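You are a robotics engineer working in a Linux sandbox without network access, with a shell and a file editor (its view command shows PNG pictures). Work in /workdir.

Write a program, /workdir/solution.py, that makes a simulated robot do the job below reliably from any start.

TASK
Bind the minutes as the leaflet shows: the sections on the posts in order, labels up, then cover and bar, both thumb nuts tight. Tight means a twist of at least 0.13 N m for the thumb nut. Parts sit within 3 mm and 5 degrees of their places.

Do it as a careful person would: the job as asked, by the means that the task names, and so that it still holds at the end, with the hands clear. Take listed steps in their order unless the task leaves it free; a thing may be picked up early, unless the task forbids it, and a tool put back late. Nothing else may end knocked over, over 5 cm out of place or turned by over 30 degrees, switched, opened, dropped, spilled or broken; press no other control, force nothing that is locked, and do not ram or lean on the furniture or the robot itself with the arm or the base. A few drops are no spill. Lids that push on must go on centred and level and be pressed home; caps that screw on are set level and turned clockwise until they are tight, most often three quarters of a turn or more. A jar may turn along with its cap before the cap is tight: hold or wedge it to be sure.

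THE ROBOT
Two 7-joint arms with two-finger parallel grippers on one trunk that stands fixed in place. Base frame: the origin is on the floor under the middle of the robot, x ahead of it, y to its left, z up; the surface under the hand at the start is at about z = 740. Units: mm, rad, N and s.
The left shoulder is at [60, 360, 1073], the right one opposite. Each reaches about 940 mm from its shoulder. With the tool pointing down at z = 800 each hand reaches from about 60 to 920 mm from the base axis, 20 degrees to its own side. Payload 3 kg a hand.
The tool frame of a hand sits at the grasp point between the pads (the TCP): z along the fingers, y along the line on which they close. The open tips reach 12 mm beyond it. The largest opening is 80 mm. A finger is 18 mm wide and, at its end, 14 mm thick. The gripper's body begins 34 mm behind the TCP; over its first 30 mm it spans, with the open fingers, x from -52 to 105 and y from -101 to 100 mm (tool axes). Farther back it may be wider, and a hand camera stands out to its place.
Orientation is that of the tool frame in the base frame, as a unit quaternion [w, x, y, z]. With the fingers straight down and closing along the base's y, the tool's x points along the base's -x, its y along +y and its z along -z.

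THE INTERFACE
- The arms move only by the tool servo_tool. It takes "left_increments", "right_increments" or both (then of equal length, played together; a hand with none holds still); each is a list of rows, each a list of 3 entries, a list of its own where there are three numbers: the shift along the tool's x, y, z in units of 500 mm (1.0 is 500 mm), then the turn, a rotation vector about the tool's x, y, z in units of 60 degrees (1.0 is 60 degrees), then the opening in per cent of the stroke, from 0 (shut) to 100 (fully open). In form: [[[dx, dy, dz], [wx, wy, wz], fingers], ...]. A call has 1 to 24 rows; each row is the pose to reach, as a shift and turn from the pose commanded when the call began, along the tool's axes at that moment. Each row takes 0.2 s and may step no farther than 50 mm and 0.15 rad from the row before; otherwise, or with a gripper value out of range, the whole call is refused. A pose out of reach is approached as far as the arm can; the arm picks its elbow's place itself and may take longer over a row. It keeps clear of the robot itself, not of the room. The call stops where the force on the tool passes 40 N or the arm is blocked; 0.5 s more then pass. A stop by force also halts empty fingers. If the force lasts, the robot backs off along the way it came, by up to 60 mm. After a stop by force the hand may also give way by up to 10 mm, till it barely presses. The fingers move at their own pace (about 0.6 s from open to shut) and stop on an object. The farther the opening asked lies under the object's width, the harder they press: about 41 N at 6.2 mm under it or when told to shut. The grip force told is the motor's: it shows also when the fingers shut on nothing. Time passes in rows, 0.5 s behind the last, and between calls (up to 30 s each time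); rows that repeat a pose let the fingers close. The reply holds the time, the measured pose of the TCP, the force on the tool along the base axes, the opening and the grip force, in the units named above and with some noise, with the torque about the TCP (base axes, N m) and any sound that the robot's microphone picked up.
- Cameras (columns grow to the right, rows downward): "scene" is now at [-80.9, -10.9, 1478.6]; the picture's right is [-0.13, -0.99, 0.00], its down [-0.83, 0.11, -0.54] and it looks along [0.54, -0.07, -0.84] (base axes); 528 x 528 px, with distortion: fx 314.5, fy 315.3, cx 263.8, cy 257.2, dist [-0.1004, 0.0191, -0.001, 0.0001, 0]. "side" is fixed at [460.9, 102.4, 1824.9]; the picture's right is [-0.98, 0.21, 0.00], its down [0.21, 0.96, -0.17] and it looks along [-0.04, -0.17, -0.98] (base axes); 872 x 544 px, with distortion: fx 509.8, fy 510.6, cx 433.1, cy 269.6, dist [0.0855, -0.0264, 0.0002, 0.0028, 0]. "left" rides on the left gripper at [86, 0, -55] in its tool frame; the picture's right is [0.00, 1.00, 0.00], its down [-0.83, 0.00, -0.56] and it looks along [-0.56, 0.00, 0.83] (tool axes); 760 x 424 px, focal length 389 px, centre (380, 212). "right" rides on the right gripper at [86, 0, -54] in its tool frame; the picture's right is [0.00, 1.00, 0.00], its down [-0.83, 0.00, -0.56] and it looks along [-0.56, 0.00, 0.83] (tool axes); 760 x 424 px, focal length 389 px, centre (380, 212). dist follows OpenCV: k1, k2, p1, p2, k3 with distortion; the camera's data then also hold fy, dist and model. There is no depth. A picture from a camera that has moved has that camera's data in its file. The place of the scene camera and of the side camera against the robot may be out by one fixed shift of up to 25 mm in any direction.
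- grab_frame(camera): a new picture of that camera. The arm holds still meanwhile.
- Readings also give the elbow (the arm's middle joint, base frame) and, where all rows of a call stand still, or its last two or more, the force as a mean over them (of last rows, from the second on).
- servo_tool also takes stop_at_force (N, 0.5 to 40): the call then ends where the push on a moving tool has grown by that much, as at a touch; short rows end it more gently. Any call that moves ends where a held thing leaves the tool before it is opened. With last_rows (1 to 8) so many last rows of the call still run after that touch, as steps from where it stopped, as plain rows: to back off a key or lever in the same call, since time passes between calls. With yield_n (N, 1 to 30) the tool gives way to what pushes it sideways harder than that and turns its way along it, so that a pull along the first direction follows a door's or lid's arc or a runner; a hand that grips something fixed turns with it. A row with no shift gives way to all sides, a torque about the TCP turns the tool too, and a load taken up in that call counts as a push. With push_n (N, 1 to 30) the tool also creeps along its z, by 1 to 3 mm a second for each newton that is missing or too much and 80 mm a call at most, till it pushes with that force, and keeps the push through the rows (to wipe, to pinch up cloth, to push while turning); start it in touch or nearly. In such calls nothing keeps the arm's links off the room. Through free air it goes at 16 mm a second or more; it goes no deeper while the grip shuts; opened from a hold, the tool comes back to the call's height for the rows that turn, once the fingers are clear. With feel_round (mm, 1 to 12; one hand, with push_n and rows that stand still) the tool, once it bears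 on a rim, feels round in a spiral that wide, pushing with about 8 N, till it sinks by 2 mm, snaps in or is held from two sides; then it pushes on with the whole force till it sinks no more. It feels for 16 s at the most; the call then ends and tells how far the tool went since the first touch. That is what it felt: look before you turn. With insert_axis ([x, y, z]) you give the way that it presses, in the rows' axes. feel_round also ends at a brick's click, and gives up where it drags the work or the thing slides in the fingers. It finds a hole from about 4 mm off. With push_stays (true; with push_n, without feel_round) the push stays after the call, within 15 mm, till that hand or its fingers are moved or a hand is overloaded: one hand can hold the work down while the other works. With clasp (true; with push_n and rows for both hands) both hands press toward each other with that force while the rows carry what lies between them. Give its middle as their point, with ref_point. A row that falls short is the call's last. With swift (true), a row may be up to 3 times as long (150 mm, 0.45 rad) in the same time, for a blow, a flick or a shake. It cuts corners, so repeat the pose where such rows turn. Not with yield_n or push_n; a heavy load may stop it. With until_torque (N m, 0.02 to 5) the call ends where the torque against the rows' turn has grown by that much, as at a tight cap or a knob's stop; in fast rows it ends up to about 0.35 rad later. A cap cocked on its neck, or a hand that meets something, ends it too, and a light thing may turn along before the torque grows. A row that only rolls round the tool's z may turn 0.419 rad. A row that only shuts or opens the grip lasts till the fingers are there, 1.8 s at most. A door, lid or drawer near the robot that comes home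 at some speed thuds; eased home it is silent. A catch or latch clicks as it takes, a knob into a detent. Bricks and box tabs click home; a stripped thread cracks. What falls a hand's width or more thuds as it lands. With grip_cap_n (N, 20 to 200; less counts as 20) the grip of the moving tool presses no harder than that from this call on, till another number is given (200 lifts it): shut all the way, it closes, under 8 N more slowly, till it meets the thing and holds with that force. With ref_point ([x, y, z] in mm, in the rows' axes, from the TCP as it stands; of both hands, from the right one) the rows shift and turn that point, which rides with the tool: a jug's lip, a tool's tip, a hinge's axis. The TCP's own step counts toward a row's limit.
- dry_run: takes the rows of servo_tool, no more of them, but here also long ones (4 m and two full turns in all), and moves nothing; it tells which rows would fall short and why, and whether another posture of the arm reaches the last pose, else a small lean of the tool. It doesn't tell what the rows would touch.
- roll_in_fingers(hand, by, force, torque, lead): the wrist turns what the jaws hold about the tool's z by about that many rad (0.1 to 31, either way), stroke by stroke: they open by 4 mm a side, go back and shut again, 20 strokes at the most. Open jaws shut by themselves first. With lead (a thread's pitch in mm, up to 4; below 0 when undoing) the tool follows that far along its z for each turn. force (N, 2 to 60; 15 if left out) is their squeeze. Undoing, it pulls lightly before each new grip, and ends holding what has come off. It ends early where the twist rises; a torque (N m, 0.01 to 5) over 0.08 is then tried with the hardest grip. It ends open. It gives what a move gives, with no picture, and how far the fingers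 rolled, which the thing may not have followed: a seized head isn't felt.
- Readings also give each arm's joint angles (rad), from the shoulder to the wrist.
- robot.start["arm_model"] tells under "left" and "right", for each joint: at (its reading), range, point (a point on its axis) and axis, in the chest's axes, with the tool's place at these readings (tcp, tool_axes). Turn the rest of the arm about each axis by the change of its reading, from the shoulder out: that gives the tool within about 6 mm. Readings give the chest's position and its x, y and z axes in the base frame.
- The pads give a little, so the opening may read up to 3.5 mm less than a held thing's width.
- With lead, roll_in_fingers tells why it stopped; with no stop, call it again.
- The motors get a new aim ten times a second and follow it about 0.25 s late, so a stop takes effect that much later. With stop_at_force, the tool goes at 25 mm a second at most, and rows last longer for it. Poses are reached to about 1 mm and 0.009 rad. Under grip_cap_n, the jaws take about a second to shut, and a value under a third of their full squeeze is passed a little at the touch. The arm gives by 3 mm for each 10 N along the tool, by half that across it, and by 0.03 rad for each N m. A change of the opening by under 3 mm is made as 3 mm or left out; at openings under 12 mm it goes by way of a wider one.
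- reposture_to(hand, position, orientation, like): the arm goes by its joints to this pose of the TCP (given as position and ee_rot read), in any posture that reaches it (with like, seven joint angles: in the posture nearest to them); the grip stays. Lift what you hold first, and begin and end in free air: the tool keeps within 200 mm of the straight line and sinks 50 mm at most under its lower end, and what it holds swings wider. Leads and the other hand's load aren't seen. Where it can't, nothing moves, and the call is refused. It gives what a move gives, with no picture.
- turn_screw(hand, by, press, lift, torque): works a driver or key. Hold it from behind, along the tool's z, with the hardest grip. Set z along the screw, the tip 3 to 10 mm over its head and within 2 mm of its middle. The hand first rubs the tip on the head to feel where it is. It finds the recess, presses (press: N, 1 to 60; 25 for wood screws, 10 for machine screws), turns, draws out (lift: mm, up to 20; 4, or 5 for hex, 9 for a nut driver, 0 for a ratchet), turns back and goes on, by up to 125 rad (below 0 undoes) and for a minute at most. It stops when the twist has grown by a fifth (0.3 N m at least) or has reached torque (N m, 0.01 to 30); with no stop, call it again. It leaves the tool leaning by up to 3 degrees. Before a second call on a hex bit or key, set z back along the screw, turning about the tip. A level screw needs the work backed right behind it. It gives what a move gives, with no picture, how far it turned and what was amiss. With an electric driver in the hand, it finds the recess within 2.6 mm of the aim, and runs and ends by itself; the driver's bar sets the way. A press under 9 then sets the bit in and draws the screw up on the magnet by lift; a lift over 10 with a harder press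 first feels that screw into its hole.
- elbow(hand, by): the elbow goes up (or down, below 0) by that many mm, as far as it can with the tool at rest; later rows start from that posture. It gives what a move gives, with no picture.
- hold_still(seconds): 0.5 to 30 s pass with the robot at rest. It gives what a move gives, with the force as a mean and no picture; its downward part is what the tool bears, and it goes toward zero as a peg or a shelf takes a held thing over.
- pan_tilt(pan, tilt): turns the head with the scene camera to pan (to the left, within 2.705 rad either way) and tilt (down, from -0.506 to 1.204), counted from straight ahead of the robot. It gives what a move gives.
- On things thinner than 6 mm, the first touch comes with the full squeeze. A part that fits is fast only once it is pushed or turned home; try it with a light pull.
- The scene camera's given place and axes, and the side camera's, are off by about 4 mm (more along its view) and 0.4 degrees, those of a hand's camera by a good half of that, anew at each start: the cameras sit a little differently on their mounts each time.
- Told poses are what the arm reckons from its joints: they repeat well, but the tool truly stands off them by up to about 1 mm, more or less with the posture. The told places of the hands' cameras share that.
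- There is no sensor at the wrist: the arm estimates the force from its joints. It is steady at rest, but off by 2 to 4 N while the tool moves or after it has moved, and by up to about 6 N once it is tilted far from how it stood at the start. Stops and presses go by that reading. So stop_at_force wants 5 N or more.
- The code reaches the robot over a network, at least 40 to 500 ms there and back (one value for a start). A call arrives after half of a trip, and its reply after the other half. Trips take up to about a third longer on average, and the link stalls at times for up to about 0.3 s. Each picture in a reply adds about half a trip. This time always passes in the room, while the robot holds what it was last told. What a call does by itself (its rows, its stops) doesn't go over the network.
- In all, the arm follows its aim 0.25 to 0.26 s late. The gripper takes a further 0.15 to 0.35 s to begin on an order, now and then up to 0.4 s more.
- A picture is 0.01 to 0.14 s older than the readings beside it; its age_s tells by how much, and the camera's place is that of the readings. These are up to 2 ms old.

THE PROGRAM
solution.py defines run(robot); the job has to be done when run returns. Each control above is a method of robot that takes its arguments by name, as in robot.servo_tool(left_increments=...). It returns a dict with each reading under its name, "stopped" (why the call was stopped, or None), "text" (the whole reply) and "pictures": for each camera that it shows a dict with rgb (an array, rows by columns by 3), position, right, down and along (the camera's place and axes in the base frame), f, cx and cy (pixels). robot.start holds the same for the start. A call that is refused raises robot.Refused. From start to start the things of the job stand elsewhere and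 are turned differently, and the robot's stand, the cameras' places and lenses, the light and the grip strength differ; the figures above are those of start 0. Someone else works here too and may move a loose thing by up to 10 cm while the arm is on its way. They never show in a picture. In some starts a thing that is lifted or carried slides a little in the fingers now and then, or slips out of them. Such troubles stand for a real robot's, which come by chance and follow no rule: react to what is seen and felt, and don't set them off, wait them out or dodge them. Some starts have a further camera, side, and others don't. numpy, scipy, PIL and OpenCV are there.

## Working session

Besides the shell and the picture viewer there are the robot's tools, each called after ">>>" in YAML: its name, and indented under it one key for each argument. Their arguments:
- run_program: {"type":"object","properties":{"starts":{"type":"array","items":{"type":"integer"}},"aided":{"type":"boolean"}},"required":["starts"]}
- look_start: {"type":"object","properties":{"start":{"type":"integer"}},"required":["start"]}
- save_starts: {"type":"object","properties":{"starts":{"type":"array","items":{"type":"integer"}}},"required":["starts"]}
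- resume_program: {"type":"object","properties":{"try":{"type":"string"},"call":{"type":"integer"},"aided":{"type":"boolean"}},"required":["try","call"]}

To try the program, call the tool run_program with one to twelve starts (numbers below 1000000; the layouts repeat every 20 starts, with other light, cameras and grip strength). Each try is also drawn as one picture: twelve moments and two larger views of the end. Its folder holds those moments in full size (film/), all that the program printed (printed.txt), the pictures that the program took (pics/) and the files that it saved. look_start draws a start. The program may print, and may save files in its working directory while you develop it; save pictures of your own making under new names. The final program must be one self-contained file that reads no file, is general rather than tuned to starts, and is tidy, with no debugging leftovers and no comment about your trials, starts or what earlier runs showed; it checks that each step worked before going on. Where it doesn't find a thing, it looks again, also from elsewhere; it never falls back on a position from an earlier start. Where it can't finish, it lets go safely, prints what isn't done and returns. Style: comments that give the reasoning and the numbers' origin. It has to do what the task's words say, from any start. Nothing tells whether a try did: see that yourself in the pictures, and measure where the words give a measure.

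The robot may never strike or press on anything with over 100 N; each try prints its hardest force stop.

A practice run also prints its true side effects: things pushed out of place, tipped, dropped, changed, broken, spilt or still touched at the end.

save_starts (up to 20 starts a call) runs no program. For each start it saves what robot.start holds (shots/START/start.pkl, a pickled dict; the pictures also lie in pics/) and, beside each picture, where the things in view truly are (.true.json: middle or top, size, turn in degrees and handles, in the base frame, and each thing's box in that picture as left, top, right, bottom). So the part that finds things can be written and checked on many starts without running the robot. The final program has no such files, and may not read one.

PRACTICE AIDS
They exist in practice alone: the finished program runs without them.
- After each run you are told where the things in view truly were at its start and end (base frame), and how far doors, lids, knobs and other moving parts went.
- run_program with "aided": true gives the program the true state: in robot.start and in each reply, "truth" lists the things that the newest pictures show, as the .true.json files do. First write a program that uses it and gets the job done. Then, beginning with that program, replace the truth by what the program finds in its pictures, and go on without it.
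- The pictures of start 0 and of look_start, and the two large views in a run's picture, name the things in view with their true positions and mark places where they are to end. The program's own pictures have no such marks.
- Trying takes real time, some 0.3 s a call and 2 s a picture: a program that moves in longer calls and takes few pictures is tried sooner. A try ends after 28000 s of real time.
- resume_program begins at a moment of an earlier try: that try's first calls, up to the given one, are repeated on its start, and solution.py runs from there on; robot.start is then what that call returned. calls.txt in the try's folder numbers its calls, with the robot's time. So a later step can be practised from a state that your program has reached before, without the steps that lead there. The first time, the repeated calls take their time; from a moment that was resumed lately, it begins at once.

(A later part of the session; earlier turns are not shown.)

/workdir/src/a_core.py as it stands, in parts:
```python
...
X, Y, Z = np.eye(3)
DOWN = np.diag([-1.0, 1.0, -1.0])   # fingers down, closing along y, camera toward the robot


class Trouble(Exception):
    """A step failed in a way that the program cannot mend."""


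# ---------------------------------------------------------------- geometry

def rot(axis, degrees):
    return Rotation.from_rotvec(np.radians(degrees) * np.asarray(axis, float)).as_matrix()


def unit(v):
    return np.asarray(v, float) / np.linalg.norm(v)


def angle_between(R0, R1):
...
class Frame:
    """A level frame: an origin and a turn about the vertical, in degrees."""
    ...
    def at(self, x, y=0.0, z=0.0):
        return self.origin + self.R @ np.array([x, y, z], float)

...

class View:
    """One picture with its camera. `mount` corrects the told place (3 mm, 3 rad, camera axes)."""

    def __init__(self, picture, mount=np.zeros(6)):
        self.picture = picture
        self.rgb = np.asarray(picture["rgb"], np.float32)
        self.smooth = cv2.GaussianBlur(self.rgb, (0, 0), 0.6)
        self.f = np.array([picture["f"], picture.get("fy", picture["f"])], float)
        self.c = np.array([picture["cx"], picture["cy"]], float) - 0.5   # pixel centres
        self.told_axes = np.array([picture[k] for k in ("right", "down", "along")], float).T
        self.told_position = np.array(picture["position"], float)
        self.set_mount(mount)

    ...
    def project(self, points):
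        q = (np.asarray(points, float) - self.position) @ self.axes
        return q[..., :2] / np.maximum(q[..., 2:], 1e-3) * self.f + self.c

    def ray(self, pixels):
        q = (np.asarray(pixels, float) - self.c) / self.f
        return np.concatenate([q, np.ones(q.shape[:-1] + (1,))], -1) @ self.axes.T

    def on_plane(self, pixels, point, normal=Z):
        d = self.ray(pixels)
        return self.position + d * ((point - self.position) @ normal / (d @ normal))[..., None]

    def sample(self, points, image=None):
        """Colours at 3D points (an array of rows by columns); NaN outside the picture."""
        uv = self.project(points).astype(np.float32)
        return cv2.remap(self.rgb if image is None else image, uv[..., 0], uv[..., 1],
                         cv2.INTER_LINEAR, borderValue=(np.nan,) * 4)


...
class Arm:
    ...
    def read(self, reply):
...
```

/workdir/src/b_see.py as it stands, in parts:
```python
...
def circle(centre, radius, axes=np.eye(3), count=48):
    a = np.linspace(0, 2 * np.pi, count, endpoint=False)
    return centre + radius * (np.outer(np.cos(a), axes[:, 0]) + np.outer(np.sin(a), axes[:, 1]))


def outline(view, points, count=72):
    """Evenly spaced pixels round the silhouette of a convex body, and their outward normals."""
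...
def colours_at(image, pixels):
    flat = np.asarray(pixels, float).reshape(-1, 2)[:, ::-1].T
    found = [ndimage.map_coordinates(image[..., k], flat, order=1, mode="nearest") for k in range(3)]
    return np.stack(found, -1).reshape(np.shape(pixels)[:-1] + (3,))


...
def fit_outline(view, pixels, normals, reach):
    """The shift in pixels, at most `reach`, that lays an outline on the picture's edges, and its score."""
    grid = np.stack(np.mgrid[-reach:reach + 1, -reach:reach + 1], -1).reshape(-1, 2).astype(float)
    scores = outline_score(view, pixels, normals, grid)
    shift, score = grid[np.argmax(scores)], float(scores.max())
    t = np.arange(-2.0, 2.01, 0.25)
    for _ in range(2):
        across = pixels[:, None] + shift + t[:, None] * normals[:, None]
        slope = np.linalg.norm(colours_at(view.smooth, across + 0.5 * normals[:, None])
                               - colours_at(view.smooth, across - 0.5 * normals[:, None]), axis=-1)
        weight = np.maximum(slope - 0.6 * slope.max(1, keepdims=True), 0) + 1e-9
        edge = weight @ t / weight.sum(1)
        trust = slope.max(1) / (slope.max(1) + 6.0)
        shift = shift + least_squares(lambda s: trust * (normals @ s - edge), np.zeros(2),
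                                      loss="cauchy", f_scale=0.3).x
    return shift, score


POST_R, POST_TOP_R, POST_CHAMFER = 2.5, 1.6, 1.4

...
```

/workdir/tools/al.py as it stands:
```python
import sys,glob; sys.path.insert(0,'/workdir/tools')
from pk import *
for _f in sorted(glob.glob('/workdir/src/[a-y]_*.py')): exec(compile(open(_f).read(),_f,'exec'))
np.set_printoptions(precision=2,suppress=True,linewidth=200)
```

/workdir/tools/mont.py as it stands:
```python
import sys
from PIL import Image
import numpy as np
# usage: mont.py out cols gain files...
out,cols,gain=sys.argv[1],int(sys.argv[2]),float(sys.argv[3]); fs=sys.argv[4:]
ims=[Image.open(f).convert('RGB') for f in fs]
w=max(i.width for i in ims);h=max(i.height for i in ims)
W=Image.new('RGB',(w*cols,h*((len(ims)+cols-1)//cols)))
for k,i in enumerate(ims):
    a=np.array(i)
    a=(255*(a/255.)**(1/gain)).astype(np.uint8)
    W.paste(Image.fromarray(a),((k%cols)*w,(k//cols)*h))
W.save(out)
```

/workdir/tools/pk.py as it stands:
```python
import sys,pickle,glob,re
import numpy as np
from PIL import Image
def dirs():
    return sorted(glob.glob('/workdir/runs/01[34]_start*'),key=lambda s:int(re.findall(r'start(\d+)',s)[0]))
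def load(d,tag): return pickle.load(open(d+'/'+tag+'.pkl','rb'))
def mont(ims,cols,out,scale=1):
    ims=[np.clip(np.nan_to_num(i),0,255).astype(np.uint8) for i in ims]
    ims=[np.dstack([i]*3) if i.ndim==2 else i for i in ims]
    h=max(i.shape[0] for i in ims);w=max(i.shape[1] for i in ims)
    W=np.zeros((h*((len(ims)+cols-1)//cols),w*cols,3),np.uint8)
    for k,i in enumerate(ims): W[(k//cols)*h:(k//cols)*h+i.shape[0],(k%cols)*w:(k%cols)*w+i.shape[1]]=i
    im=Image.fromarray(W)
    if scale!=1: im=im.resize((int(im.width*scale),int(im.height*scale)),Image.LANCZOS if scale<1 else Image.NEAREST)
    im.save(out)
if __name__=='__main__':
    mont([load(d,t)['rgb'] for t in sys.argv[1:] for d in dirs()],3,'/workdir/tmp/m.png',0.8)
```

View /workdir/tmp/m.png

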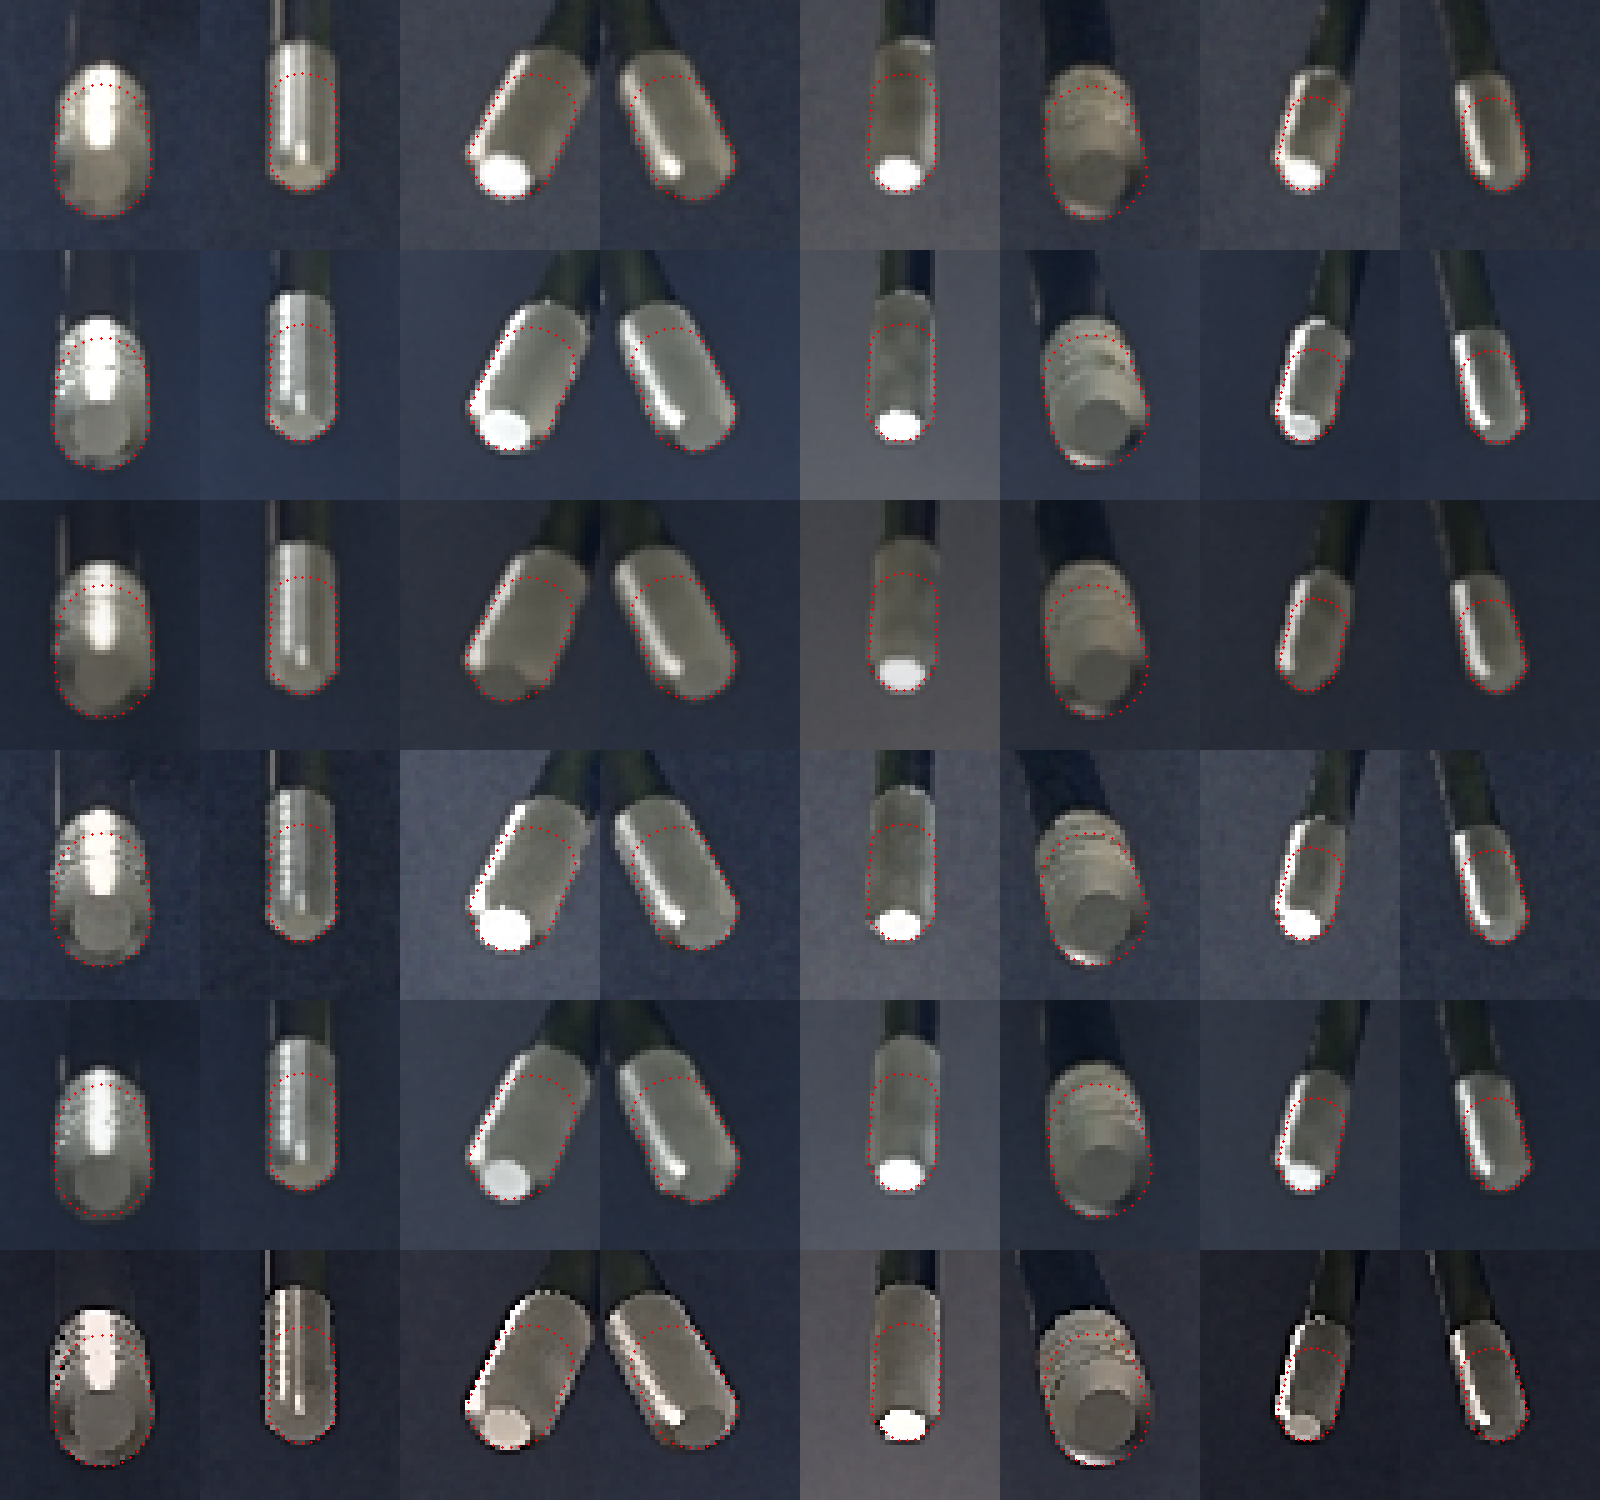

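```bash
cd /workdir; python - <<'E'
import re
s=open('src/b_see.py').read()
i=s.index('POST_R, POST_TOP_R')
open('src/b_see.py','w').write(s[:i].rstrip()+'\n')
s=open('src/a_core.py').read()
s=s.replace('''DOWN = np.diag([-1.0, 1.0, -1.0])   # fingers down, closing along y, camera toward the robot
''','''DOWN = np.diag([-1.0, 1.0, -1.0])   # fingers down, closing along y, camera toward the robot

# Sizes of the kit in mm, as measured from pictures. Heights count from the board's top.
BOARD_Z = 749.0                     # the table's 740 and a 9 mm board; refined from the post tips
PLATE = (216.0, 152.0)              # back and cover: along the spine, across it
PLATE_T, SECTION_T = 3.0, 5.0
SECTION_LENGTH, SECTION_HEIGHT = 210.0, 150.0
HOLE_TO_EDGE = 138.0                # from the line of the holes to the far edge, in all sheets
POST_TO_SPINE, POST_GAP, POST_H = 14.0, 80.0, 50.0
POST_R, POST_TOP_R, POST_CHAMFER = 2.5, 1.6, 1.4
HOLE_R = 3.0
BAR, BAR_T, BAR_TOP = (180.0, 20.0), 4.0, 16.0
NUT_R, NUT_H, NUT_HOLE_R = 12.0, 14.0, 2.5
SLOT_PITCH = 39.0
SECTIONS = 6
PAIR = np.array([[-POST_GAP / 2, 0, 0], [POST_GAP / 2, 0, 0]])   # two posts or holes, from their middle
''')
s=s.replace('''        self.f = np.array([picture["f"]''','''        self.red, self.blue = np.moveaxis(tint(self.smooth), -1, 0)
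        self.light = self.smooth.mean(-1)
        self.f = np.array([picture["f"]''')
s=s.replace('''class View:''','''def tint(rgb):
    """Log of red and of blue over green: a colour apart from its brightness."""
    rgb = np.log(np.asarray(rgb, np.float32) + 4.0)
    return rgb[..., ::2] - rgb[..., 1:2]


class View:''')
open('src/a_core.py','w').write(s)
E
cat > src/c_find.py <<'E'


# ---------------------------------------------------------------- finding the parts

def patches(view, mask, z):
    """The mask's patches laid on the level plane z, each as (frame, length, width, filled share)."""
    mask = cv2.morphologyEx(mask.astype(np.uint8), cv2.MORPH_OPEN, np.ones((3, 3), np.uint8))
    for contour in cv2.findContours(mask, cv2.RETR_EXTERNAL, cv2.CHAIN_APPROX_NONE)[0]:
        if len(contour) < 20 or view.ray(contour[:, 0])[:, 2].max() > -0.2:
            continue
        points = view.on_plane(contour[:, 0], z * Z)[:, :2].astype(np.float32)
        middle, (a, b), yaw = cv2.minAreaRect(points)
        yaw = (yaw + (0 if a >= b else 90) + 90) % 180 - 90
        yield Frame([*middle, z], yaw), max(a, b), min(a, b), cv2.contourArea(points) / max(a * b, 1)


def find_plate(view, z):
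    """The navy back (or cover) as a frame at its middle. The blue section has far less red in it."""
    for level in (0.12, 0.05, 0.2, -0.02):
        for frame, length, width, filled in patches(view, (view.blue > level) & (view.red > -0.5), z):
            if abs(length - PLATE[0]) < 12 and abs(width - PLATE[1]) < 12 and filled > 0.85:
                return frame
    return None


def find_bar(view, z):
    """The bar: a grey strip, lighter than the board and less yellow than its wooden rests."""
    grey = (np.abs(view.red) < 0.25) & (view.blue > -0.25) & (view.blue < 0.12)
    for level in np.median(view.light) * np.array([1.3, 1.15, 1.5, 1.0, 1.8]):
        for frame, length, width, filled in patches(view, grey & (view.light > level), z):
            if abs(length - BAR[0]) < 10 and abs(width - BAR[1]) < 6 and filled > 0.75:
                return frame
    return None


def pixels_per_mm(view, point):
    return view.f[0] / ((point - view.position) @ view.axes[:, 2])


def find_hole(view, centre, reach_mm, radius=HOLE_R, axes=np.eye(3)):
    """The pixel of a round hole's middle, sought round the guess `centre`, and the fit's score."""
    pixels, normals = outline(view, circle(centre, radius, axes), 36)
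    shift, score = fit_outline(view, pixels, normals, int(np.ceil(reach_mm * pixels_per_mm(view, centre))))
    return view.project(centre) + shift, score


def find_tip(view, top, reach_mm):
    """The same for the top of a post, by the silhouette of its bright, threaded end."""
    body = np.vstack([circle(top, POST_TOP_R), circle(top - POST_CHAMFER * Z, POST_R),
                      circle(top - 8 * Z, POST_R)])
    pixels, normals = outline(view, body)
    aim = view.project(top)
    keep = normals @ unit(view.project(top - Z) - aim) < 0.35
    shift, score = fit_outline(view, pixels[keep], normals[keep],
                               int(np.ceil(reach_mm * pixels_per_mm(view, top))))
    return aim + shift, score


def brass(view):
    return (view.blue < -0.55) & (view.red > 0.0) & (view.red < 0.5)


def fit_nut(view, top, reach_mm):
    """The middle of a nut's top face near the guess `top`, or None: a brass disc with a dark hole."""
    for reach in (reach_mm, 1.5):
        pixels, normals = outline(view, np.vstack([circle(top, NUT_R), circle(top - NUT_H * Z, NUT_R)]))
        aim = view.project(top)
        keep = normals @ (view.project(top - Z) - aim) <= 0.02
        hole = outline(view, circle(top, NUT_HOLE_R), 24)
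        shift, _ = fit_outline(view, np.vstack([pixels[keep], hole[0]]), np.vstack([normals[keep], hole[1]]),
                               int(np.ceil(reach * pixels_per_mm(view, top))))
        top = view.on_plane(aim + shift, top)
    face = view.sample(circle(top, 0.6 * NUT_R)[None], view.smooth)[0]
    middle = view.sample(circle(top, 0.7)[None], view.smooth)[0]
    is_nut = np.mean(tint(face)[:, 1] < -0.45) > 0.9 and middle.mean() < 0.8 * face.mean()
    return top if is_nut else None


def find_nuts(view, z):
    """The tops of the nuts that lie flat with their top at height z."""
    found = []
    for frame, length, width, _ in patches(view, brass(view), z):
        if 16 < width < 32 and length < 48:
            top = fit_nut(view, frame.origin, 10.0)
            if top is not None and all(np.linalg.norm(top - other) > NUT_R for other in found):
                found.append(top)
    return found
E
cat > tools/t4.py <<'E'
from al import *
for d in dirs():
    s=load(d,'survey'); v=View(s); th={t['name']:t for t in s['truth']}
    f=find_plate(v,752); b=find_bar(v,765)
    T=np.array([t['centre'] for t in s['truth'] if t['name']=='thumb nut'][:2])
    e=lambda n:[(p-T[np.argmin(np.linalg.norm(T-p,axis=1))])[:2] for p in n]
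    print(d[-2:],'back',f and ((f.origin-th['binder back']['centre'])[:2],round(f.yaw,1)),'bar',b and ((b.origin-th['clamp bar']['centre'])[:2],round(b.yaw,1)),'nuts',*e(find_nuts(v,763)),'close',*e(find_nuts(View(load(d,'nut0')),763)),'|',*e(find_nuts(View(load(d,'nut1')),763)), 'none',len(find_nuts(View(load(d,'leaflet')),763)),len(find_nuts(View(load(d,'rack')),763)))
E
python tools/t4.py
```

```text
t0 back (array([ 1.59, -1.89]), 0.3) bar (array([-0.42, -3.57]), 0.6) nuts [-1.03 -4.21] [ 0.66 -4.53] close [-0.91 -3.44] | [-1.61 -3.32] none 0 0
t1 back (array([0.21, 0.07]), -0.2) bar (array([ 0.16, -0.8 ]), -0.5) nuts [-0.12 -1.19] [ 1.48 -1.24] close [-1.66  0.63] | [-1.28  0.49] none 0 0
t2 back (array([1.89, 0.65]), -0.1) bar (array([1.25, 0.35]), -0.2) nuts [2.27 0.36] [2.23 0.5 ] close [1.32 0.69] [1.31 1.03] | [1.88 0.39] [1.87 0.67] none 0 0
t3 back (array([-1.1 ,  1.05]), -0.0) bar (array([-1.35,  1.88]), 0.3) nuts [-1.43  1.51] [-1.67  1.71] close [-1.51  0.59] [-2.03  1.33] | [-2.09  1.45] none 0 0
t4 back (array([ 2.05, -1.84]), -0.1) bar (array([ 0.45, -2.15]), 0.3) nuts [ 1.57 -1.69] [ 1.59 -1.6 ] close [ 0.07 -0.83] | [ 0.29 -1.29] none 0 0
t5 back (array([1.39, 2.03]), 0.3) bar (array([-0.38,  4.58]), 0.3) nuts [0.92 3.92] [-0.99  2.5 ] close [-0.94  1.54] | [-1.33  1.46] none 0 0
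t6 back (array([ 0.65, -0.13]), -0.2) bar (array([-0.03,  0.98]), 0.5) nuts [1.47 0.99] [1.06 0.11] close [-0.5   0.09] | [-0.38  2.23] [-0.85  0.03] none 0 0
t7 back (array([ 2.02, -3.43]), 0.1) bar (array([ 0.58, -3.02]), 0.0) nuts [ 1.32 -2.98] close [-0.  -1.4] | [ 0.13 -1.54] [ 0.17 -1.46] none 0 0
t8 back (array([2.62, 3.15]), 0.2) bar (array([0.65, 4.53]), 0.3) nuts [0.72 5.06] close [0.28 2.02] | [0.05 2.24] none 0 0
```

```bash
cd /workdir; cat runs/011_start0/calls.txt | cut -c1-100 | head -60; ls runs/011_start0/pics runs/009_start0/pics runs/010_start0/pics| tr '\n' ' '; cat runs/011_start0/printed.txt | cut -c1-200 | head -30; sed -n 1,80p tools/e3.py
```

```text
1 3.0 s servo_tool
2 4.9 s servo_tool
3 7.5 s servo_tool
4 8.3 s servo_tool
5 9.6 s servo_tool
6 10.5 s servo_tool
7 11.3 s servo_tool
8 11.3 s grab_frame
9 12.7 s servo_tool
10 14.1 s servo_tool
11 16.1 s servo_tool
12 18.2 s servo_tool
13 19.8 s servo_tool
14 21.7 s servo_tool
15 21.8 s grab_frame
16 22.8 s servo_tool
17 22.9 s grab_frame
18 24.4 s servo_tool
19 24.4 s grab_frame
20 25.8 s servo_tool
21 25.9 s grab_frame
22 27.4 s servo_tool
23 27.4 s grab_frame
24 29.0 s servo_tool
25 29.0 s grab_frame
26 30.5 s servo_tool
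27 30.6 s grab_frame
28 31.6 s servo_tool
29 31.6 s grab_frame
30 32.6 s servo_tool
31 32.7 s grab_frame
32 33.9 s servo_tool
33 33.9 s grab_frame
34 35.1 s servo_tool
35 35.1 s grab_frame
36 36.4 s servo_tool
37 36.4 s grab_frame
38 37.6 s servo_tool
39 37.7 s grab_frame
40 38.9 s servo_tool
41 38.9 s grab_frame
42 40.1 s servo_tool
43 40.2 s grab_frame
44 41.4 s servo_tool
45 41.4 s grab_frame
46 42.6 s servo_tool
47 42.7 s grab_frame
48 44.3 s servo_tool
49 44.3 s grab_frame
50 44.4 s grab_frame
runs/009_start0/pics: 000_left.json 000_left.png 000_right.json 000_right.png 000_scene.json 000_scene.png 000_side.json 000_side.png 009_left.json 009_left.png 018_left.json 018_left.png 019_right.json 019_right.png 020_scene.json 020_scene.png  runs/010_start0/pics: 019_left.json 019_left.png 021_left.json 021_left.png 024_left.json 024_left.png 026_left.json 026_left.png 029_left.json 029_left.png 031_left.json 031_left.png 034_left.json 034_left.png 037_left.json 037_left.png 039_left.json 039_left.png 042_left.json 042_left.png 045_left.json 045_left.png 047_left.json 047_left.png 049_left.json 049_left.png 053_left.json 053_left.png 055_left.json 055_left.png 057_left.json 057_left.png 061_left.json 061_left.png 063_left.json 063_left.png 065_left.json 065_left.png 069_left.json 069_left.png 071_left.json 071_left.png 073_left.json 073_left.png 076_left.json 076_left.png 079_left.json 079_left.png 081_left.json 081_left.png 084_left.json 084_left.png 086_left.json 086_left.png 089_left.json 089_left.png 092_left.json 092_left.png 094_left.json 094_left.png 096_left.json 096_left.png 102_left.json 102_left.png  runs/011_start0/pics: 020_left.json 020_left.png 022_left.json 022_left.png 024_left.json 024_left.png 027_left.json 027_left.png 029_left.json 029_left.png 031_left.json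 031_left.png 033_left.json 033_left.png 036_left.json 036_left.png 038_left.json 038_left.png 040_left.json 040_left.png 042_left.json 042_left.png 044_left.json 044_left.png 047_left.json 047_left.png 049_left.json 049_left.png 051_left.json 051_left.png 053_left.json 053_left.png 056_left.json 056_left.png 058_left.json 058_left.png 059_scene.json 059_scene.png [0.4 5.1 3.6] [0.  3.8 1.3] [ 0.2 -1.4  1.3] ([422.0, 51.0, 774.0], 0, -90.0, [749.0, 799.0])
[0.2 1.7 1.8] [0.  0.8 0.1] [ 2.7  1.2 -0.1] ([422.0, 50.0, 774.0], 0, -90.0, [749.0, 799.0])
8 [0.1 1.7 2.1] ([423.0, 56.0, 836.0], 34, -90.0, [789.0, 883.0]) [422.0, 50.0, 774.0]
20 [0.1 1.1 1.6] ([423.0, 54.0, 833.0], 31, -90.0, [789.0, 878.0]) [422.0, 50.0, 774.0]
50 [-0.   0.5  1.3] ([423.0, 51.0, 827.0], 26, -90.0, [790.0, 865.0]) [422.0, 50.0, 774.0]
80 [-0.4  0.5  1.4] ([423.0, 48.0, 819.0], 19, -90.0, [790.0, 849.0]) [422.0, 50.0, 774.0]
839 [ 3.4 -1.8  0.5] [-0.4  0.4  1.1] ([423.0, 47.0, 818.0], 19, -90.0, [790.0, 847.0]) [422.0, 50.0, 774.0]
830 [ 2.3 -2.2 -1.3] [-0.7 -0.3 -0.1] ([423.0, 46.0, 813.0], 15, -90.0, [790.0, 836.0]) [422.0, 50.0, 774.0]
820 [ 1.8 -0.5 -0.1] [-0.8 -0.4 -4.9] ([423.0, 46.0, 802.0], 14, -90.0, [780.0, 825.0]) [422.0, 50.0, 774.0]
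810 [ 2.6 -1.3 -0.1] [-0.8 -0.5 -5. ] ([423.0, 46.0, 791.0], 14, -90.0, [767.0, 814.0]) [422.0, 50.0, 774.0]
800 [ 0.9 -2.5 -1.1] None ([423.0, 46.0, 780.0], 15, -90.0, [757.0, 803.0]) [422.0, 50.0, 774.0]
790 [ 0.5 -2.   1.1] None ([423.0, 46.0, 772.0], 12, -90.0, [753.0, 792.0]) [422.0, 50.0, 774.0]
780 [ 0.6 -0.8 -0.1] None ([423.0, 46.0, 768.0], 9, -90.0, [753.0, 783.0]) [422.0, 52.0, 774.0]
772 [ 2.3 -1.9 -0.6] None ([423.0, 46.0, 760.0], 4, -90.0, [753.0, 768.0]) [422.0, 52.0, 774.0]
770 [ 0.3  0.3 -0.5] None ([423.0, 46.0, 755.0], 0, -90.0, [753.0, 758.0]) [422.0, 52.0, 774.0]
780 [ 1.3  0.1 -1.6] None ([423.0, 46.0, 755.0], 0, -90.0, [753.0, 758.0]) [422.0, 52.0, 774.0]
def run(robot):
    L=Arm(robot,'left');R=Arm(robot,'right')
    R.go(R.p+[0,0,15])
    p0,R0=R.p.copy(),R.R.copy()
    def mv(d,n=1,hold=0):
        rows=[[list(R0.T@np.array(d,float)*(i+1)/n/500),[0,0,0],0] for i in range(n)]
        rows+=[rows[-1]]*hold
        r=robot.servo_tool(right_increments=rows);R.take(r)
        return np.round(R.p-p0,1),np.round(Rot.from_matrix(R.R@R0.T).as_rotvec()*1000,0),np.round(R.p+130*R.R[:,2]-p0-130*R0[:,2],1)
    for i in range(3): print('zero',mv([0,0,0]))
    s=np.zeros(3)
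    for d in [[0,0.3,0]]*6+[[0,-0.3,0]]*6+[[0.5,0,0]]*4+[[0,0,-1]]*4+[[0,10,10],[0,-10,-10]]*2:
        s+=d; print(np.round(s,1),mv(d))
    print('hold')
    for d in [[0,10,10],[0,-10,-10]]*2+[[1,0,0],[0,1,0],[0,0,1]]:
        s+=d; print(np.round(s,1),mv(d,2,6))
    for i in range(3):
        r=robot.hold_still(seconds=1);R.take(r);print(np.round(R.p-p0,1))
    print(r['text'])
```

```bash
cd /workdir; cat runs/011_start0/solution.py | sed -n '/^def run/,$p'; python tools/mont.py tmp/m.png 2 1.3 runs/009_start0/pics/018_left.png runs/011_start0/pics/{020,022,058}_left.png
```

```text
def run(robot):
    L=Arm(robot,'left');R=Arm(robot,'right')
    p0,R0=R.p.copy(),R.R.copy()
    C=np.array([419.9,111.0,795.3])
    def H():
        h=holes(L.pic()); return None if h is None else np.round(h-C,1)
    g=p0-H()
    R.go(g+[0,4,9],R0,step=6); g=R.p-H(); 
    r=R.go(g+[0,3.5,1],R0,step=2); print(H(),R.p-g,R.f,T(r,'back'))
    r=R.go(g+[0,0.5,0.0],R0,step=1); print(H(),R.p-g,R.f,T(r,'back'))
    p1=R.p.copy()
    for o in (8,20,50,80):
        R.grip=o/0.8; r=R.play([(p1,R0)]*2); print(o,H(),T(r),T(r,'back')[0])
    Cc=np.array([R.p[0],112.5,797])
    def pose(E,tau,s):
        Rr=rot(X,90-tau)@DOWN
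        return E+41*Rr[:,1]+s*Rr[:,2],Rr
    for ye,ze,tau,s in [(-131,839,38,3),(-134,830,41,3),(-136,820,44,3),(-137,810,46,3),(-137,800,48,3),(-137,790,50,3),(-137,780,52,3),(-140,772,55,3),(-150,770,55,3),(-165,780,55,3)]:
        p,Rr=pose(np.array([Cc[0],Cc[1]+ye,ze]),tau,s)
        r=R.go(p,Rr,step=4,turn=0.03); print(ze,R.f,H(),T(r),T(r,'back')[0])
    robot.grab_frame(camera='scene')
```

View /workdir/tmp/m.png

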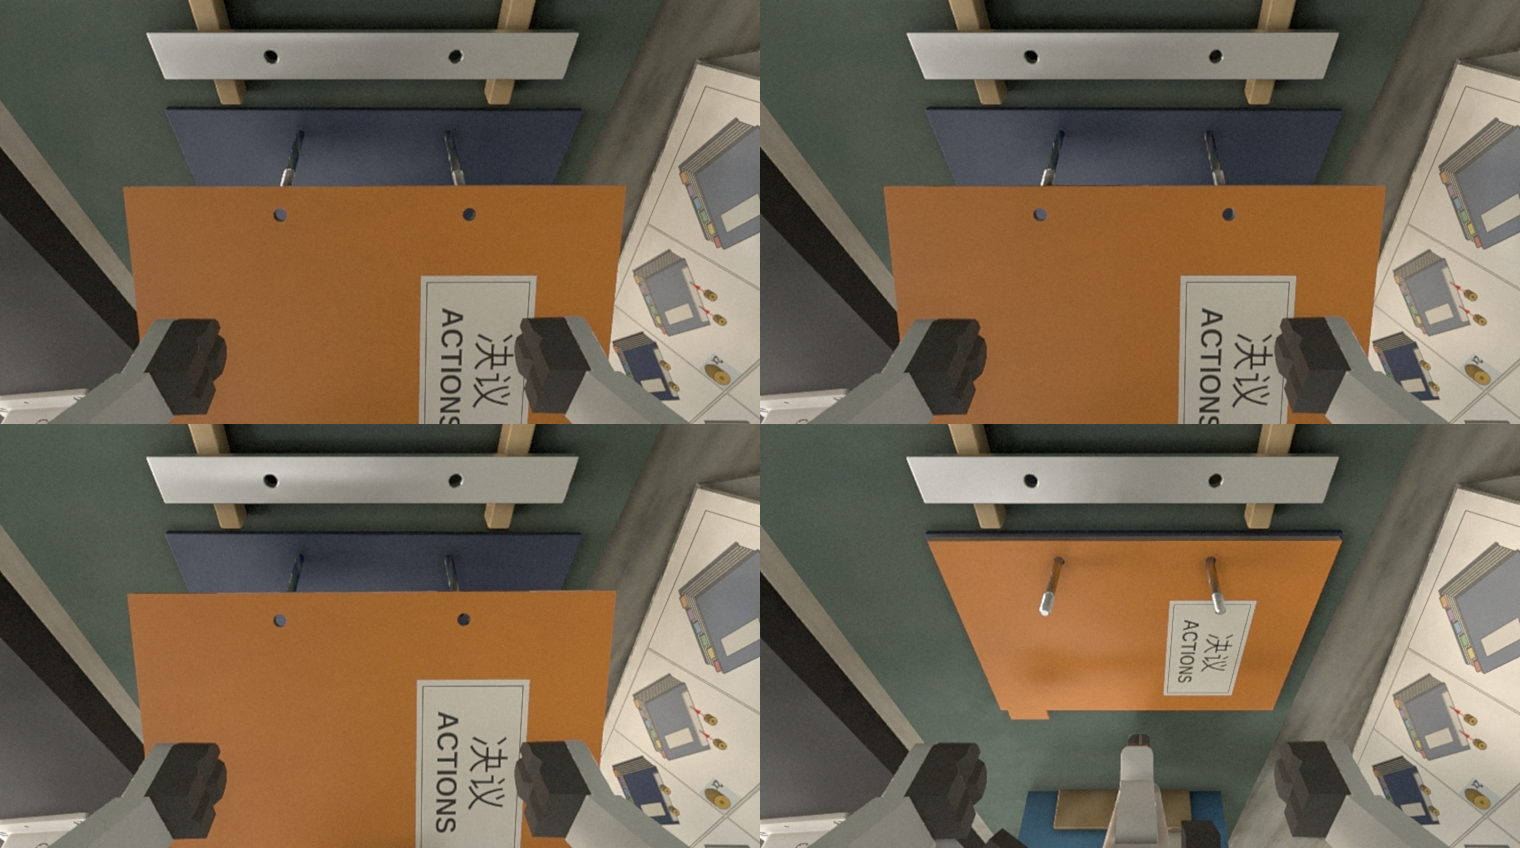

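```bash
cd /workdir; cat > tools/t5.py <<'E'
from al import *
for d in dirs()[:9:2]:
    s=load(d,'slot0'); v=View(s); th={t['name']:t for t in s['truth']}
    B=Frame([*th['binding board']['centre'][:2],749])
    out=[]
    for k in (1,2,3,4,5):
        g=np.array([[B.at(20+x,-140-39*k+2.5,z) for x in np.arange(-40,40,4.)] for z in (135,130,125)])
        out.append(tint(np.nanmedian(v.sample(g).reshape(-1,3),0)))
    s=load(d,'slot3'); v=View(s)
    g=np.array([[B.at(20+x,-140-2.5,z) for x in np.arange(-40,40,4.)] for z in (135,130,125)])
    out.append(tint(np.nanmedian(v.sample(g).reshape(-1,3),0)))
    g=np.array([[B.at(20+x,-374+1.5,z) for x in np.arange(-40,40,4.)] for z in (135,130,125)])
    out.append(tint(np.nanmedian(v.sample(g).reshape(-1,3),0)))
    print(d[-2:],'rack y o g r p b n',*out)
    v=View(load(d,'leaflet'))
    sat=np.hypot(v.red,v.blue); hue=np.degrees(np.arctan2(v.blue,v.red))
    grad=np.hypot(*np.gradient(v.red))+np.hypot(*np.gradient(v.blue))
    lab,n=ndimage.label(ndimage.binary_opening((sat>0.3)&(grad<0.07),iterations=1))
    o=[]
    for i in range(1,n+1):
        m=lab==i
        if m.sum()>350: o.append('%d@%s %s'%(m.sum(),np.round(ndimage.center_of_mass(m)).astype(int),tint(np.median(v.rgb[m],0))))
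    print('   ',' | '.join(o))
E
python tools/t5.py
cat > tools/t6.py <<'E'
from al import *
import json
from PIL import Image
def lp(f):
    j=json.load(open(f+'.json')); j['rgb']=np.array(Image.open(f+'.png').convert('RGB')); return View(j)
ims=[]
for f,z in [('009_start0/pics/018',(8,14)),('011_start0/pics/020',(8,14)),('011_start0/pics/022',(4,9)),('011_start0/pics/024',(4,3)),('011_start0/pics/027',(2,2))]:
    v=lp('runs/'+f+'_left'); A=rot(X,-35)
    for x in(-40,40):
        c=np.array([419.9+x,111+z[0],795.3+z[1]])
        uv,sc=find_hole(v,c,15,axes=A); print(f,uv,round(sc,2))
        u,w=np.round(uv).astype(int)
        im=cv2.resize(v.rgb[w-14:w+14,u-14:u+14],None,fx=10,fy=10,interpolation=cv2.INTER_NEAREST)
        for q in outline(v,circle(c,3,A),40)[0]+uv-v.project(c):
            cv2.circle(im,tuple(np.round((q-[u-14,w-14]+.5)*10).astype(int)),1,(0,255,0),-1)
        ims.append(im)
mont(ims,6,'tmp/m.png')
E
python tools/t6.py
```

```text
t0 rack y o g r p b n [ 0.06 -0.7 ] [ 0.66 -1.45] [-0.25 -0.77] [ 0.88 -0.47] [nan nan] [-0.51  0.23] [0.09 0.56]
    557@[ 10 135] [-0.5   0.24] | 484@[142 505] [-0.57 -0.61] | 525@[231 415] [ 0.62 -0.94] | 600@[242 324] [0.37 0.35] | 380@[251 244] [-0.48  0.25]
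t2 rack y o g r p b n [ 0.01 -0.63] [ 0.63 -1.4 ] [-0.27 -0.72] [ 0.8  -0.41] [nan nan] [-0.53  0.27] [0.05 0.59]
    751@[10 26] [ 0.65 -1.39] | 702@[10 83] [ 0.13 -1.03] | 570@[ 10 139] [-0.54  0.24] | 423@[155 278] [ 1.07 -0.15] | 627@[224 167] [-0.51  0.27] | 745@[232 265] [0.37 0.39] | 433@[240 362] [ 0.62 -0.93]
t4 rack y o g r p b n [ 0.01 -0.55] [ 0.51 -1.25] [-0.46 -0.61] [ 0.66 -0.32] [nan nan] [-0.68  0.36] [-0.19  0.59]
    702@[11 24] [ 0.6  -1.24] | 765@[11 82] [ 0.12 -1.06] | 642@[ 11 138] [-0.54  0.28] | 549@[131 555] [-0.63 -0.53] | 404@[135 455] [ 0.17 -1.17] | 554@[140 354] [ 1.02 -0.14] | 665@[217 456] [ 0.57 -0.86] | 814@[223 356] [0.33 0.41] | 557@[227 262] [-0.55  0.3 ]
t6 rack y o g r p b n [-0.1  -0.48] [ 0.6  -1.34] [-0.27 -0.68] [ 0.66 -0.39] [nan nan] [-0.57  0.35] [-0.01  0.64]
    612@[10 23] [ 0.62 -1.12] | 630@[ 9 80] [ 0.13 -1.05] | 516@[  9 136] [-0.52  0.29] | 545@[146 413] [ 1.02 -0.13] | 362@[147 511] [ 0.2  -1.18] | 454@[151 604] [-0.61 -0.52] | 589@[227 317] [-0.51  0.3 ] | 793@[228 411] [0.35 0.43] | 598@[227 508] [ 0.59 -0.86]
t8 rack y o g r p b n [ 0.02 -0.59] [ 0.69 -1.45] [-0.16 -0.71] [ 0.79 -0.41] [nan nan] [-0.47  0.28] [0.08 0.5 ]
    803@[10 27] [ 0.7  -1.41] | 690@[10 85] [ 0.17 -1.02] | 578@[ 10 140] [-0.46  0.25] | 508@[156 372] [ 1.11 -0.18] | 391@[169 551] [-0.54 -0.57] | 592@[231 274] [-0.45  0.27] | 775@[235 367] [0.43 0.39] | 453@[238 463] [ 0.68 -0.91]
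009_start0/pics/018 [280.  214.5] 0.68
009_start0/pics/018 [468.51 214.68] 0.75
011_start0/pics/020 [279.74 214.64] 0.67
011_start0/pics/020 [467.33 214.71] 0.68
011_start0/pics/022 [279.54 196.23] 0.68
011_start0/pics/022 [463.21 195.8 ] 0.76
011_start0/pics/024 [283.87 185.13] 0.75
011_start0/pics/024 [464.87 184.86] 0.72
011_start0/pics/027 [285.51 188.85] 0.73
011_start0/pics/027 [463.43 188.07] 0.7/workdir/tools/t5.py:8: RuntimeWarning: All-NaN slice encountered
  out.append(tint(np.nanmedian(v.sample(g).reshape(-1,3),0)))
```

View /workdir/tmp/m.png

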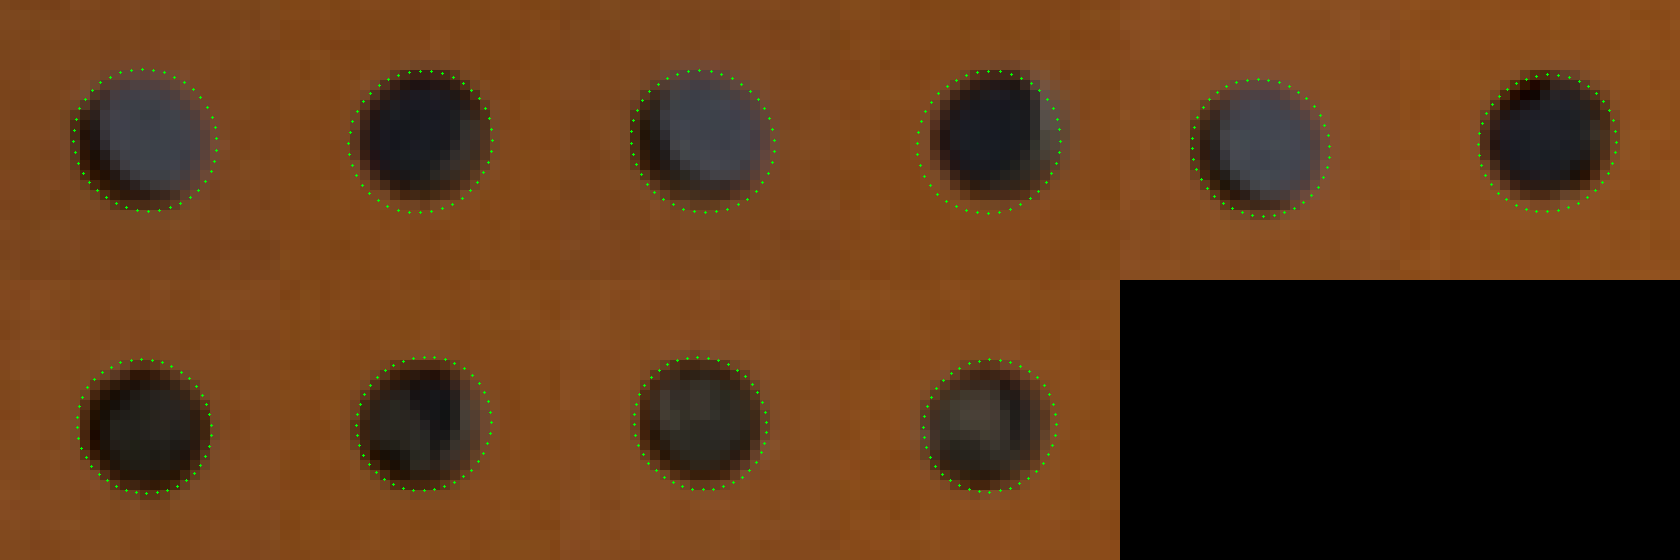

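```bash
cd /workdir; python - <<'E'
s=open('src/b_see.py').read()
i=s.index('    t = np.arange(-2.0')
s=s[:i]+'''    # To a fraction of a pixel: along each normal, the edge is where the colour has gone half the
    # way from the outside's. Blur makes things look a little larger or smaller, so the size is free.
    t, fit = np.arange(3.0, -1.6, -0.25), np.r_[shift, 0.0]
    for _ in range(3):
        across = colours_at(view.smooth, pixels[:, None] + fit[:2] + (t + fit[2])[:, None] * normals[:, None])
        change = np.linalg.norm(across - across[:, :3].mean(1, keepdims=True), axis=-1)
        change = np.maximum.accumulate(change, axis=1) + 1e-6 * np.arange(len(t))
        edge = np.array([np.interp(c[-1] / 2, c, t) for c in change])
        trust = change[:, -1] / (change[:, -1] + 12.0)
        fit = fit + least_squares(lambda s: np.r_[trust * (normals @ s[:2] + s[2] - edge), 0.5 * (fit[2] + s[2])],
                                  np.zeros(3), loss="soft_l1", f_scale=0.3).x
    return fit[:2], score
'''
open('src/b_see.py','w').write(s)
E
sed -i 's/^HOLE_R = 3.0/HOLE_R = 2.8/' src/a_core.py; python tools/t6.py; python tools/t3.py
```

```text
009_start0/pics/018 [279.78 214.64] 0.61
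009_start0/pics/018 [468.93 214.12] 0.7
011_start0/pics/020 [279.66 214.16] 0.62
011_start0/pics/020 [468.64 214.09] 0.66
011_start0/pics/022 [279.41 196.3 ] 0.62
011_start0/pics/022 [463.31 195.14] 0.71
011_start0/pics/024 [284.1  185.51] 0.7
011_start0/pics/024 [464.54 185.14] 0.67
011_start0/pics/027 [285.48 188.57] 0.69
011_start0/pics/027 [462.94 188.26] 0.65
t0 mount [ 2.3   0.98 -2.44] [0.04 0.14 0.04] tip err [ 0.23  0.53 -0.  ] yaw 0.27 rms 0.30 score 0.64 0.78
t1 mount [ 0.24 -0.54 -1.2 ] [-0.   -0.12 -0.05] tip err [-0.46  1.64 -1.78] yaw -0.15 rms 0.19 score 0.67 0.83
t2 mount [-0.08 -2.02  0.21] [-0.04 -0.07 -0.1 ] tip err [ 0.75  1.31 -1.64] yaw -0.04 rms 0.34 score 0.6 0.75
t3 mount [-1.08  0.41  1.83] [-0.12  0.04 -0.02] tip err [-0.64  1.42 -0.99] yaw -0.03 rms 0.31 score 0.65 0.82
t4 mount [ 1.19 -0.87  0.61] [ 0.07  0.08 -0.03] tip err [-0.05  1.45 -1.68] yaw -0.13 rms 0.35 score 0.63 0.8
t5 mount [-1.22  1.15  4.78] [-0.13 -0.13 -0.04] tip err [-0.39  0.8   0.53] yaw 0.34 rms 0.18 score 0.63 0.82
t6 mount [0.26 0.75 1.73] [-0.06 -0.09 -0.04] tip err [-0.57  1.25  0.54] yaw -0.02 rms 0.21 score 0.63 0.81
t7 mount [ 1.89 -0.5   0.09] [ 0.04  0.04 -0.02] tip err [-0.09  1.6  -0.52] yaw 0.05 rms 0.28 score 0.7 0.82
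t8 mount [-2.06 -0.76  1.37] [-0.03 -0.04 -0.01] tip err [-1.09  1.   -0.14] yaw 0.15 rms 0.35 score 0.71 0.82
0.27862260629668606
```

```bash
cd /workdir; cat >> src/c_find.py <<'E'


def fit_pair(view, pixels, middle, axes):
    """Two holes or tips from their pixels. Their known gap gives the distance; they may be turned
    about the z of `axes`. Returns their middle and that turn in degrees."""
    def miss(q):
        return (view.project(q[:3] + PAIR @ (axes @ rot(Z, q[3])).T) - pixels).ravel()
    q = least_squares(miss, np.r_[middle, 0.0]).x
    return q[:3], float(q[3])
E
cat > tools/t7.py <<'E'
from al import *
import json
from PIL import Image
def lp(f):
    j=json.load(open(f+'.json')); j['rgb']=np.array(Image.open(f+'.png').convert('RGB')); return View(j)
C=np.array([419.9,111.0,795.3])
v=lp('runs/009_start0/pics/009_left')
r=[find_tip(v,C+p+[0,0,2],6) for p in PAIR]; T,a=fit_pair(v,np.array([q[0] for q in r]),C,np.eye(3)); print('T',T,a,r)
for f,z in [('009_start0/pics/018',(8,14)),('011_start0/pics/020',(8,14)),('011_start0/pics/022',(4,9)),('011_start0/pics/024',(4,3)),('011_start0/pics/027',(2,2)),('011_start0/pics/029',(2,2))]:
    v=lp('runs/'+f+'_left'); A=rot(X,-35)
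    r=[find_hole(v,C+p+[0,*z],15,axes=A)[0] for p in PAIR]
    H,a=fit_pair(v,np.array(r),C,A); print(f,H-C,H-T,round(a,2))
import json
for s in range(20):
    for f in glob.glob('shots/%d/pics/*.true.json'%s):
        t=json.load(open(f)); t=t if isinstance(t,list) else t.get('things',t)
        th={q['name']:q for q in t}
        if 'binder leaflet' in th and 'binding board' in th:
            l=th['binder leaflet'];F=Frame(l['centre'],l['yaw']+90);c=F.points([[-96.5,-210,0],[-96.5,210,0]])-th['binding board']['centre']
            print(s,c[:,:2].round().ravel(),end='; ');break
E
python tools/t7.py; sed -n '/^def run/,$p' runs/009_start0/solution.py
```

```text
T [419.82 111.68 796.56] 0.07829410526555242 [(array([284.88, 188.37]), 0.733355700969696), (array([460.48, 189.01]), 0.7627652287483215)]
009_start0/pics/018 [ 0.84  1.55 17.89] [ 0.92  0.87 16.64] 0.46
011_start0/pics/020 [ 0.67  1.29 18.05] [ 0.75  0.61 16.8 ] 0.33
011_start0/pics/022 [-0.79  3.74  9.22] [-0.7   3.05  7.96] 0.67
011_start0/pics/024 [0.34 4.7  3.66] [0.42 4.02 2.41] 0.42
011_start0/pics/027 [0.26 1.81 2.47] [0.34 1.13 1.21] 0.4
011_start0/pics/029 [0.16 1.43 2.35] [0.25 0.75 1.1 ] 0.44
0 [ 272. -216.  192.  197.]; 1 [ 176. -296.  198.  124.]; 3 [ 178. -198.  200.  222.]; 5 [ 250. -272.  199.  145.]; 6 [ 199. -102.  214.  318.]; 8 [ 201. -141.  252.  276.]; 9 [ 193. -172.  200.  248.]; 10 [ 184. -143.  184.  277.]; 11 [ 203. -171.  210.  249.]; 12 [ 214. -209.  221.  211.]; 13 [ 265. -239.  192.  175.]; 14 [ 186. -229.  186.  191.]; 15 [ 225. -132.  218.  288.]; 16 [ 255. -181.  204.  236.]; 17 [ 182. -170.  226.  248.]; 18 [ 192. -251.  221.  168.]; def run(robot):
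    L=Arm(robot,'left');R=Arm(robot,'right')
    RL=rot(Z,-90)@DOWN
    L.grip=66/0.8
    L.go([423,10,900],RL); L.go([423,10,775],RL,step=20)
    r=L.go([423,22+80,775],RL,step=10); L.go([423,90,775],RL); L.go([423,90,900],RL)
    L.grip=100
    p,Rl=look_at([423,230,930],[0,-1,-1.0],[1,0,0]);print(p)
    L.go(p+[0,0,30],Rl); L.go(p,Rl); r=robot.grab_frame(camera='left'); print(T(r,'back'))
    R.grip=22/0.8
    R.go([408,-268,960],DOWN)
    r=R.go([408,-268,890],DOWN,step=20)
    r=R.set(0,5)
    r=R.go([408,-268,1075],DOWN,step=25)
    r=R.go([423,-60,1030],DOWN); 
    th=35
    Rt=rot(X,90-th)@DOWN
    r=R.go(np.array([423,114,815])-129*Rt[:,2],Rt); print(r['text'])
    print(holes(L.pic())); R.pic()
    robot.grab_frame(camera='scene')
```

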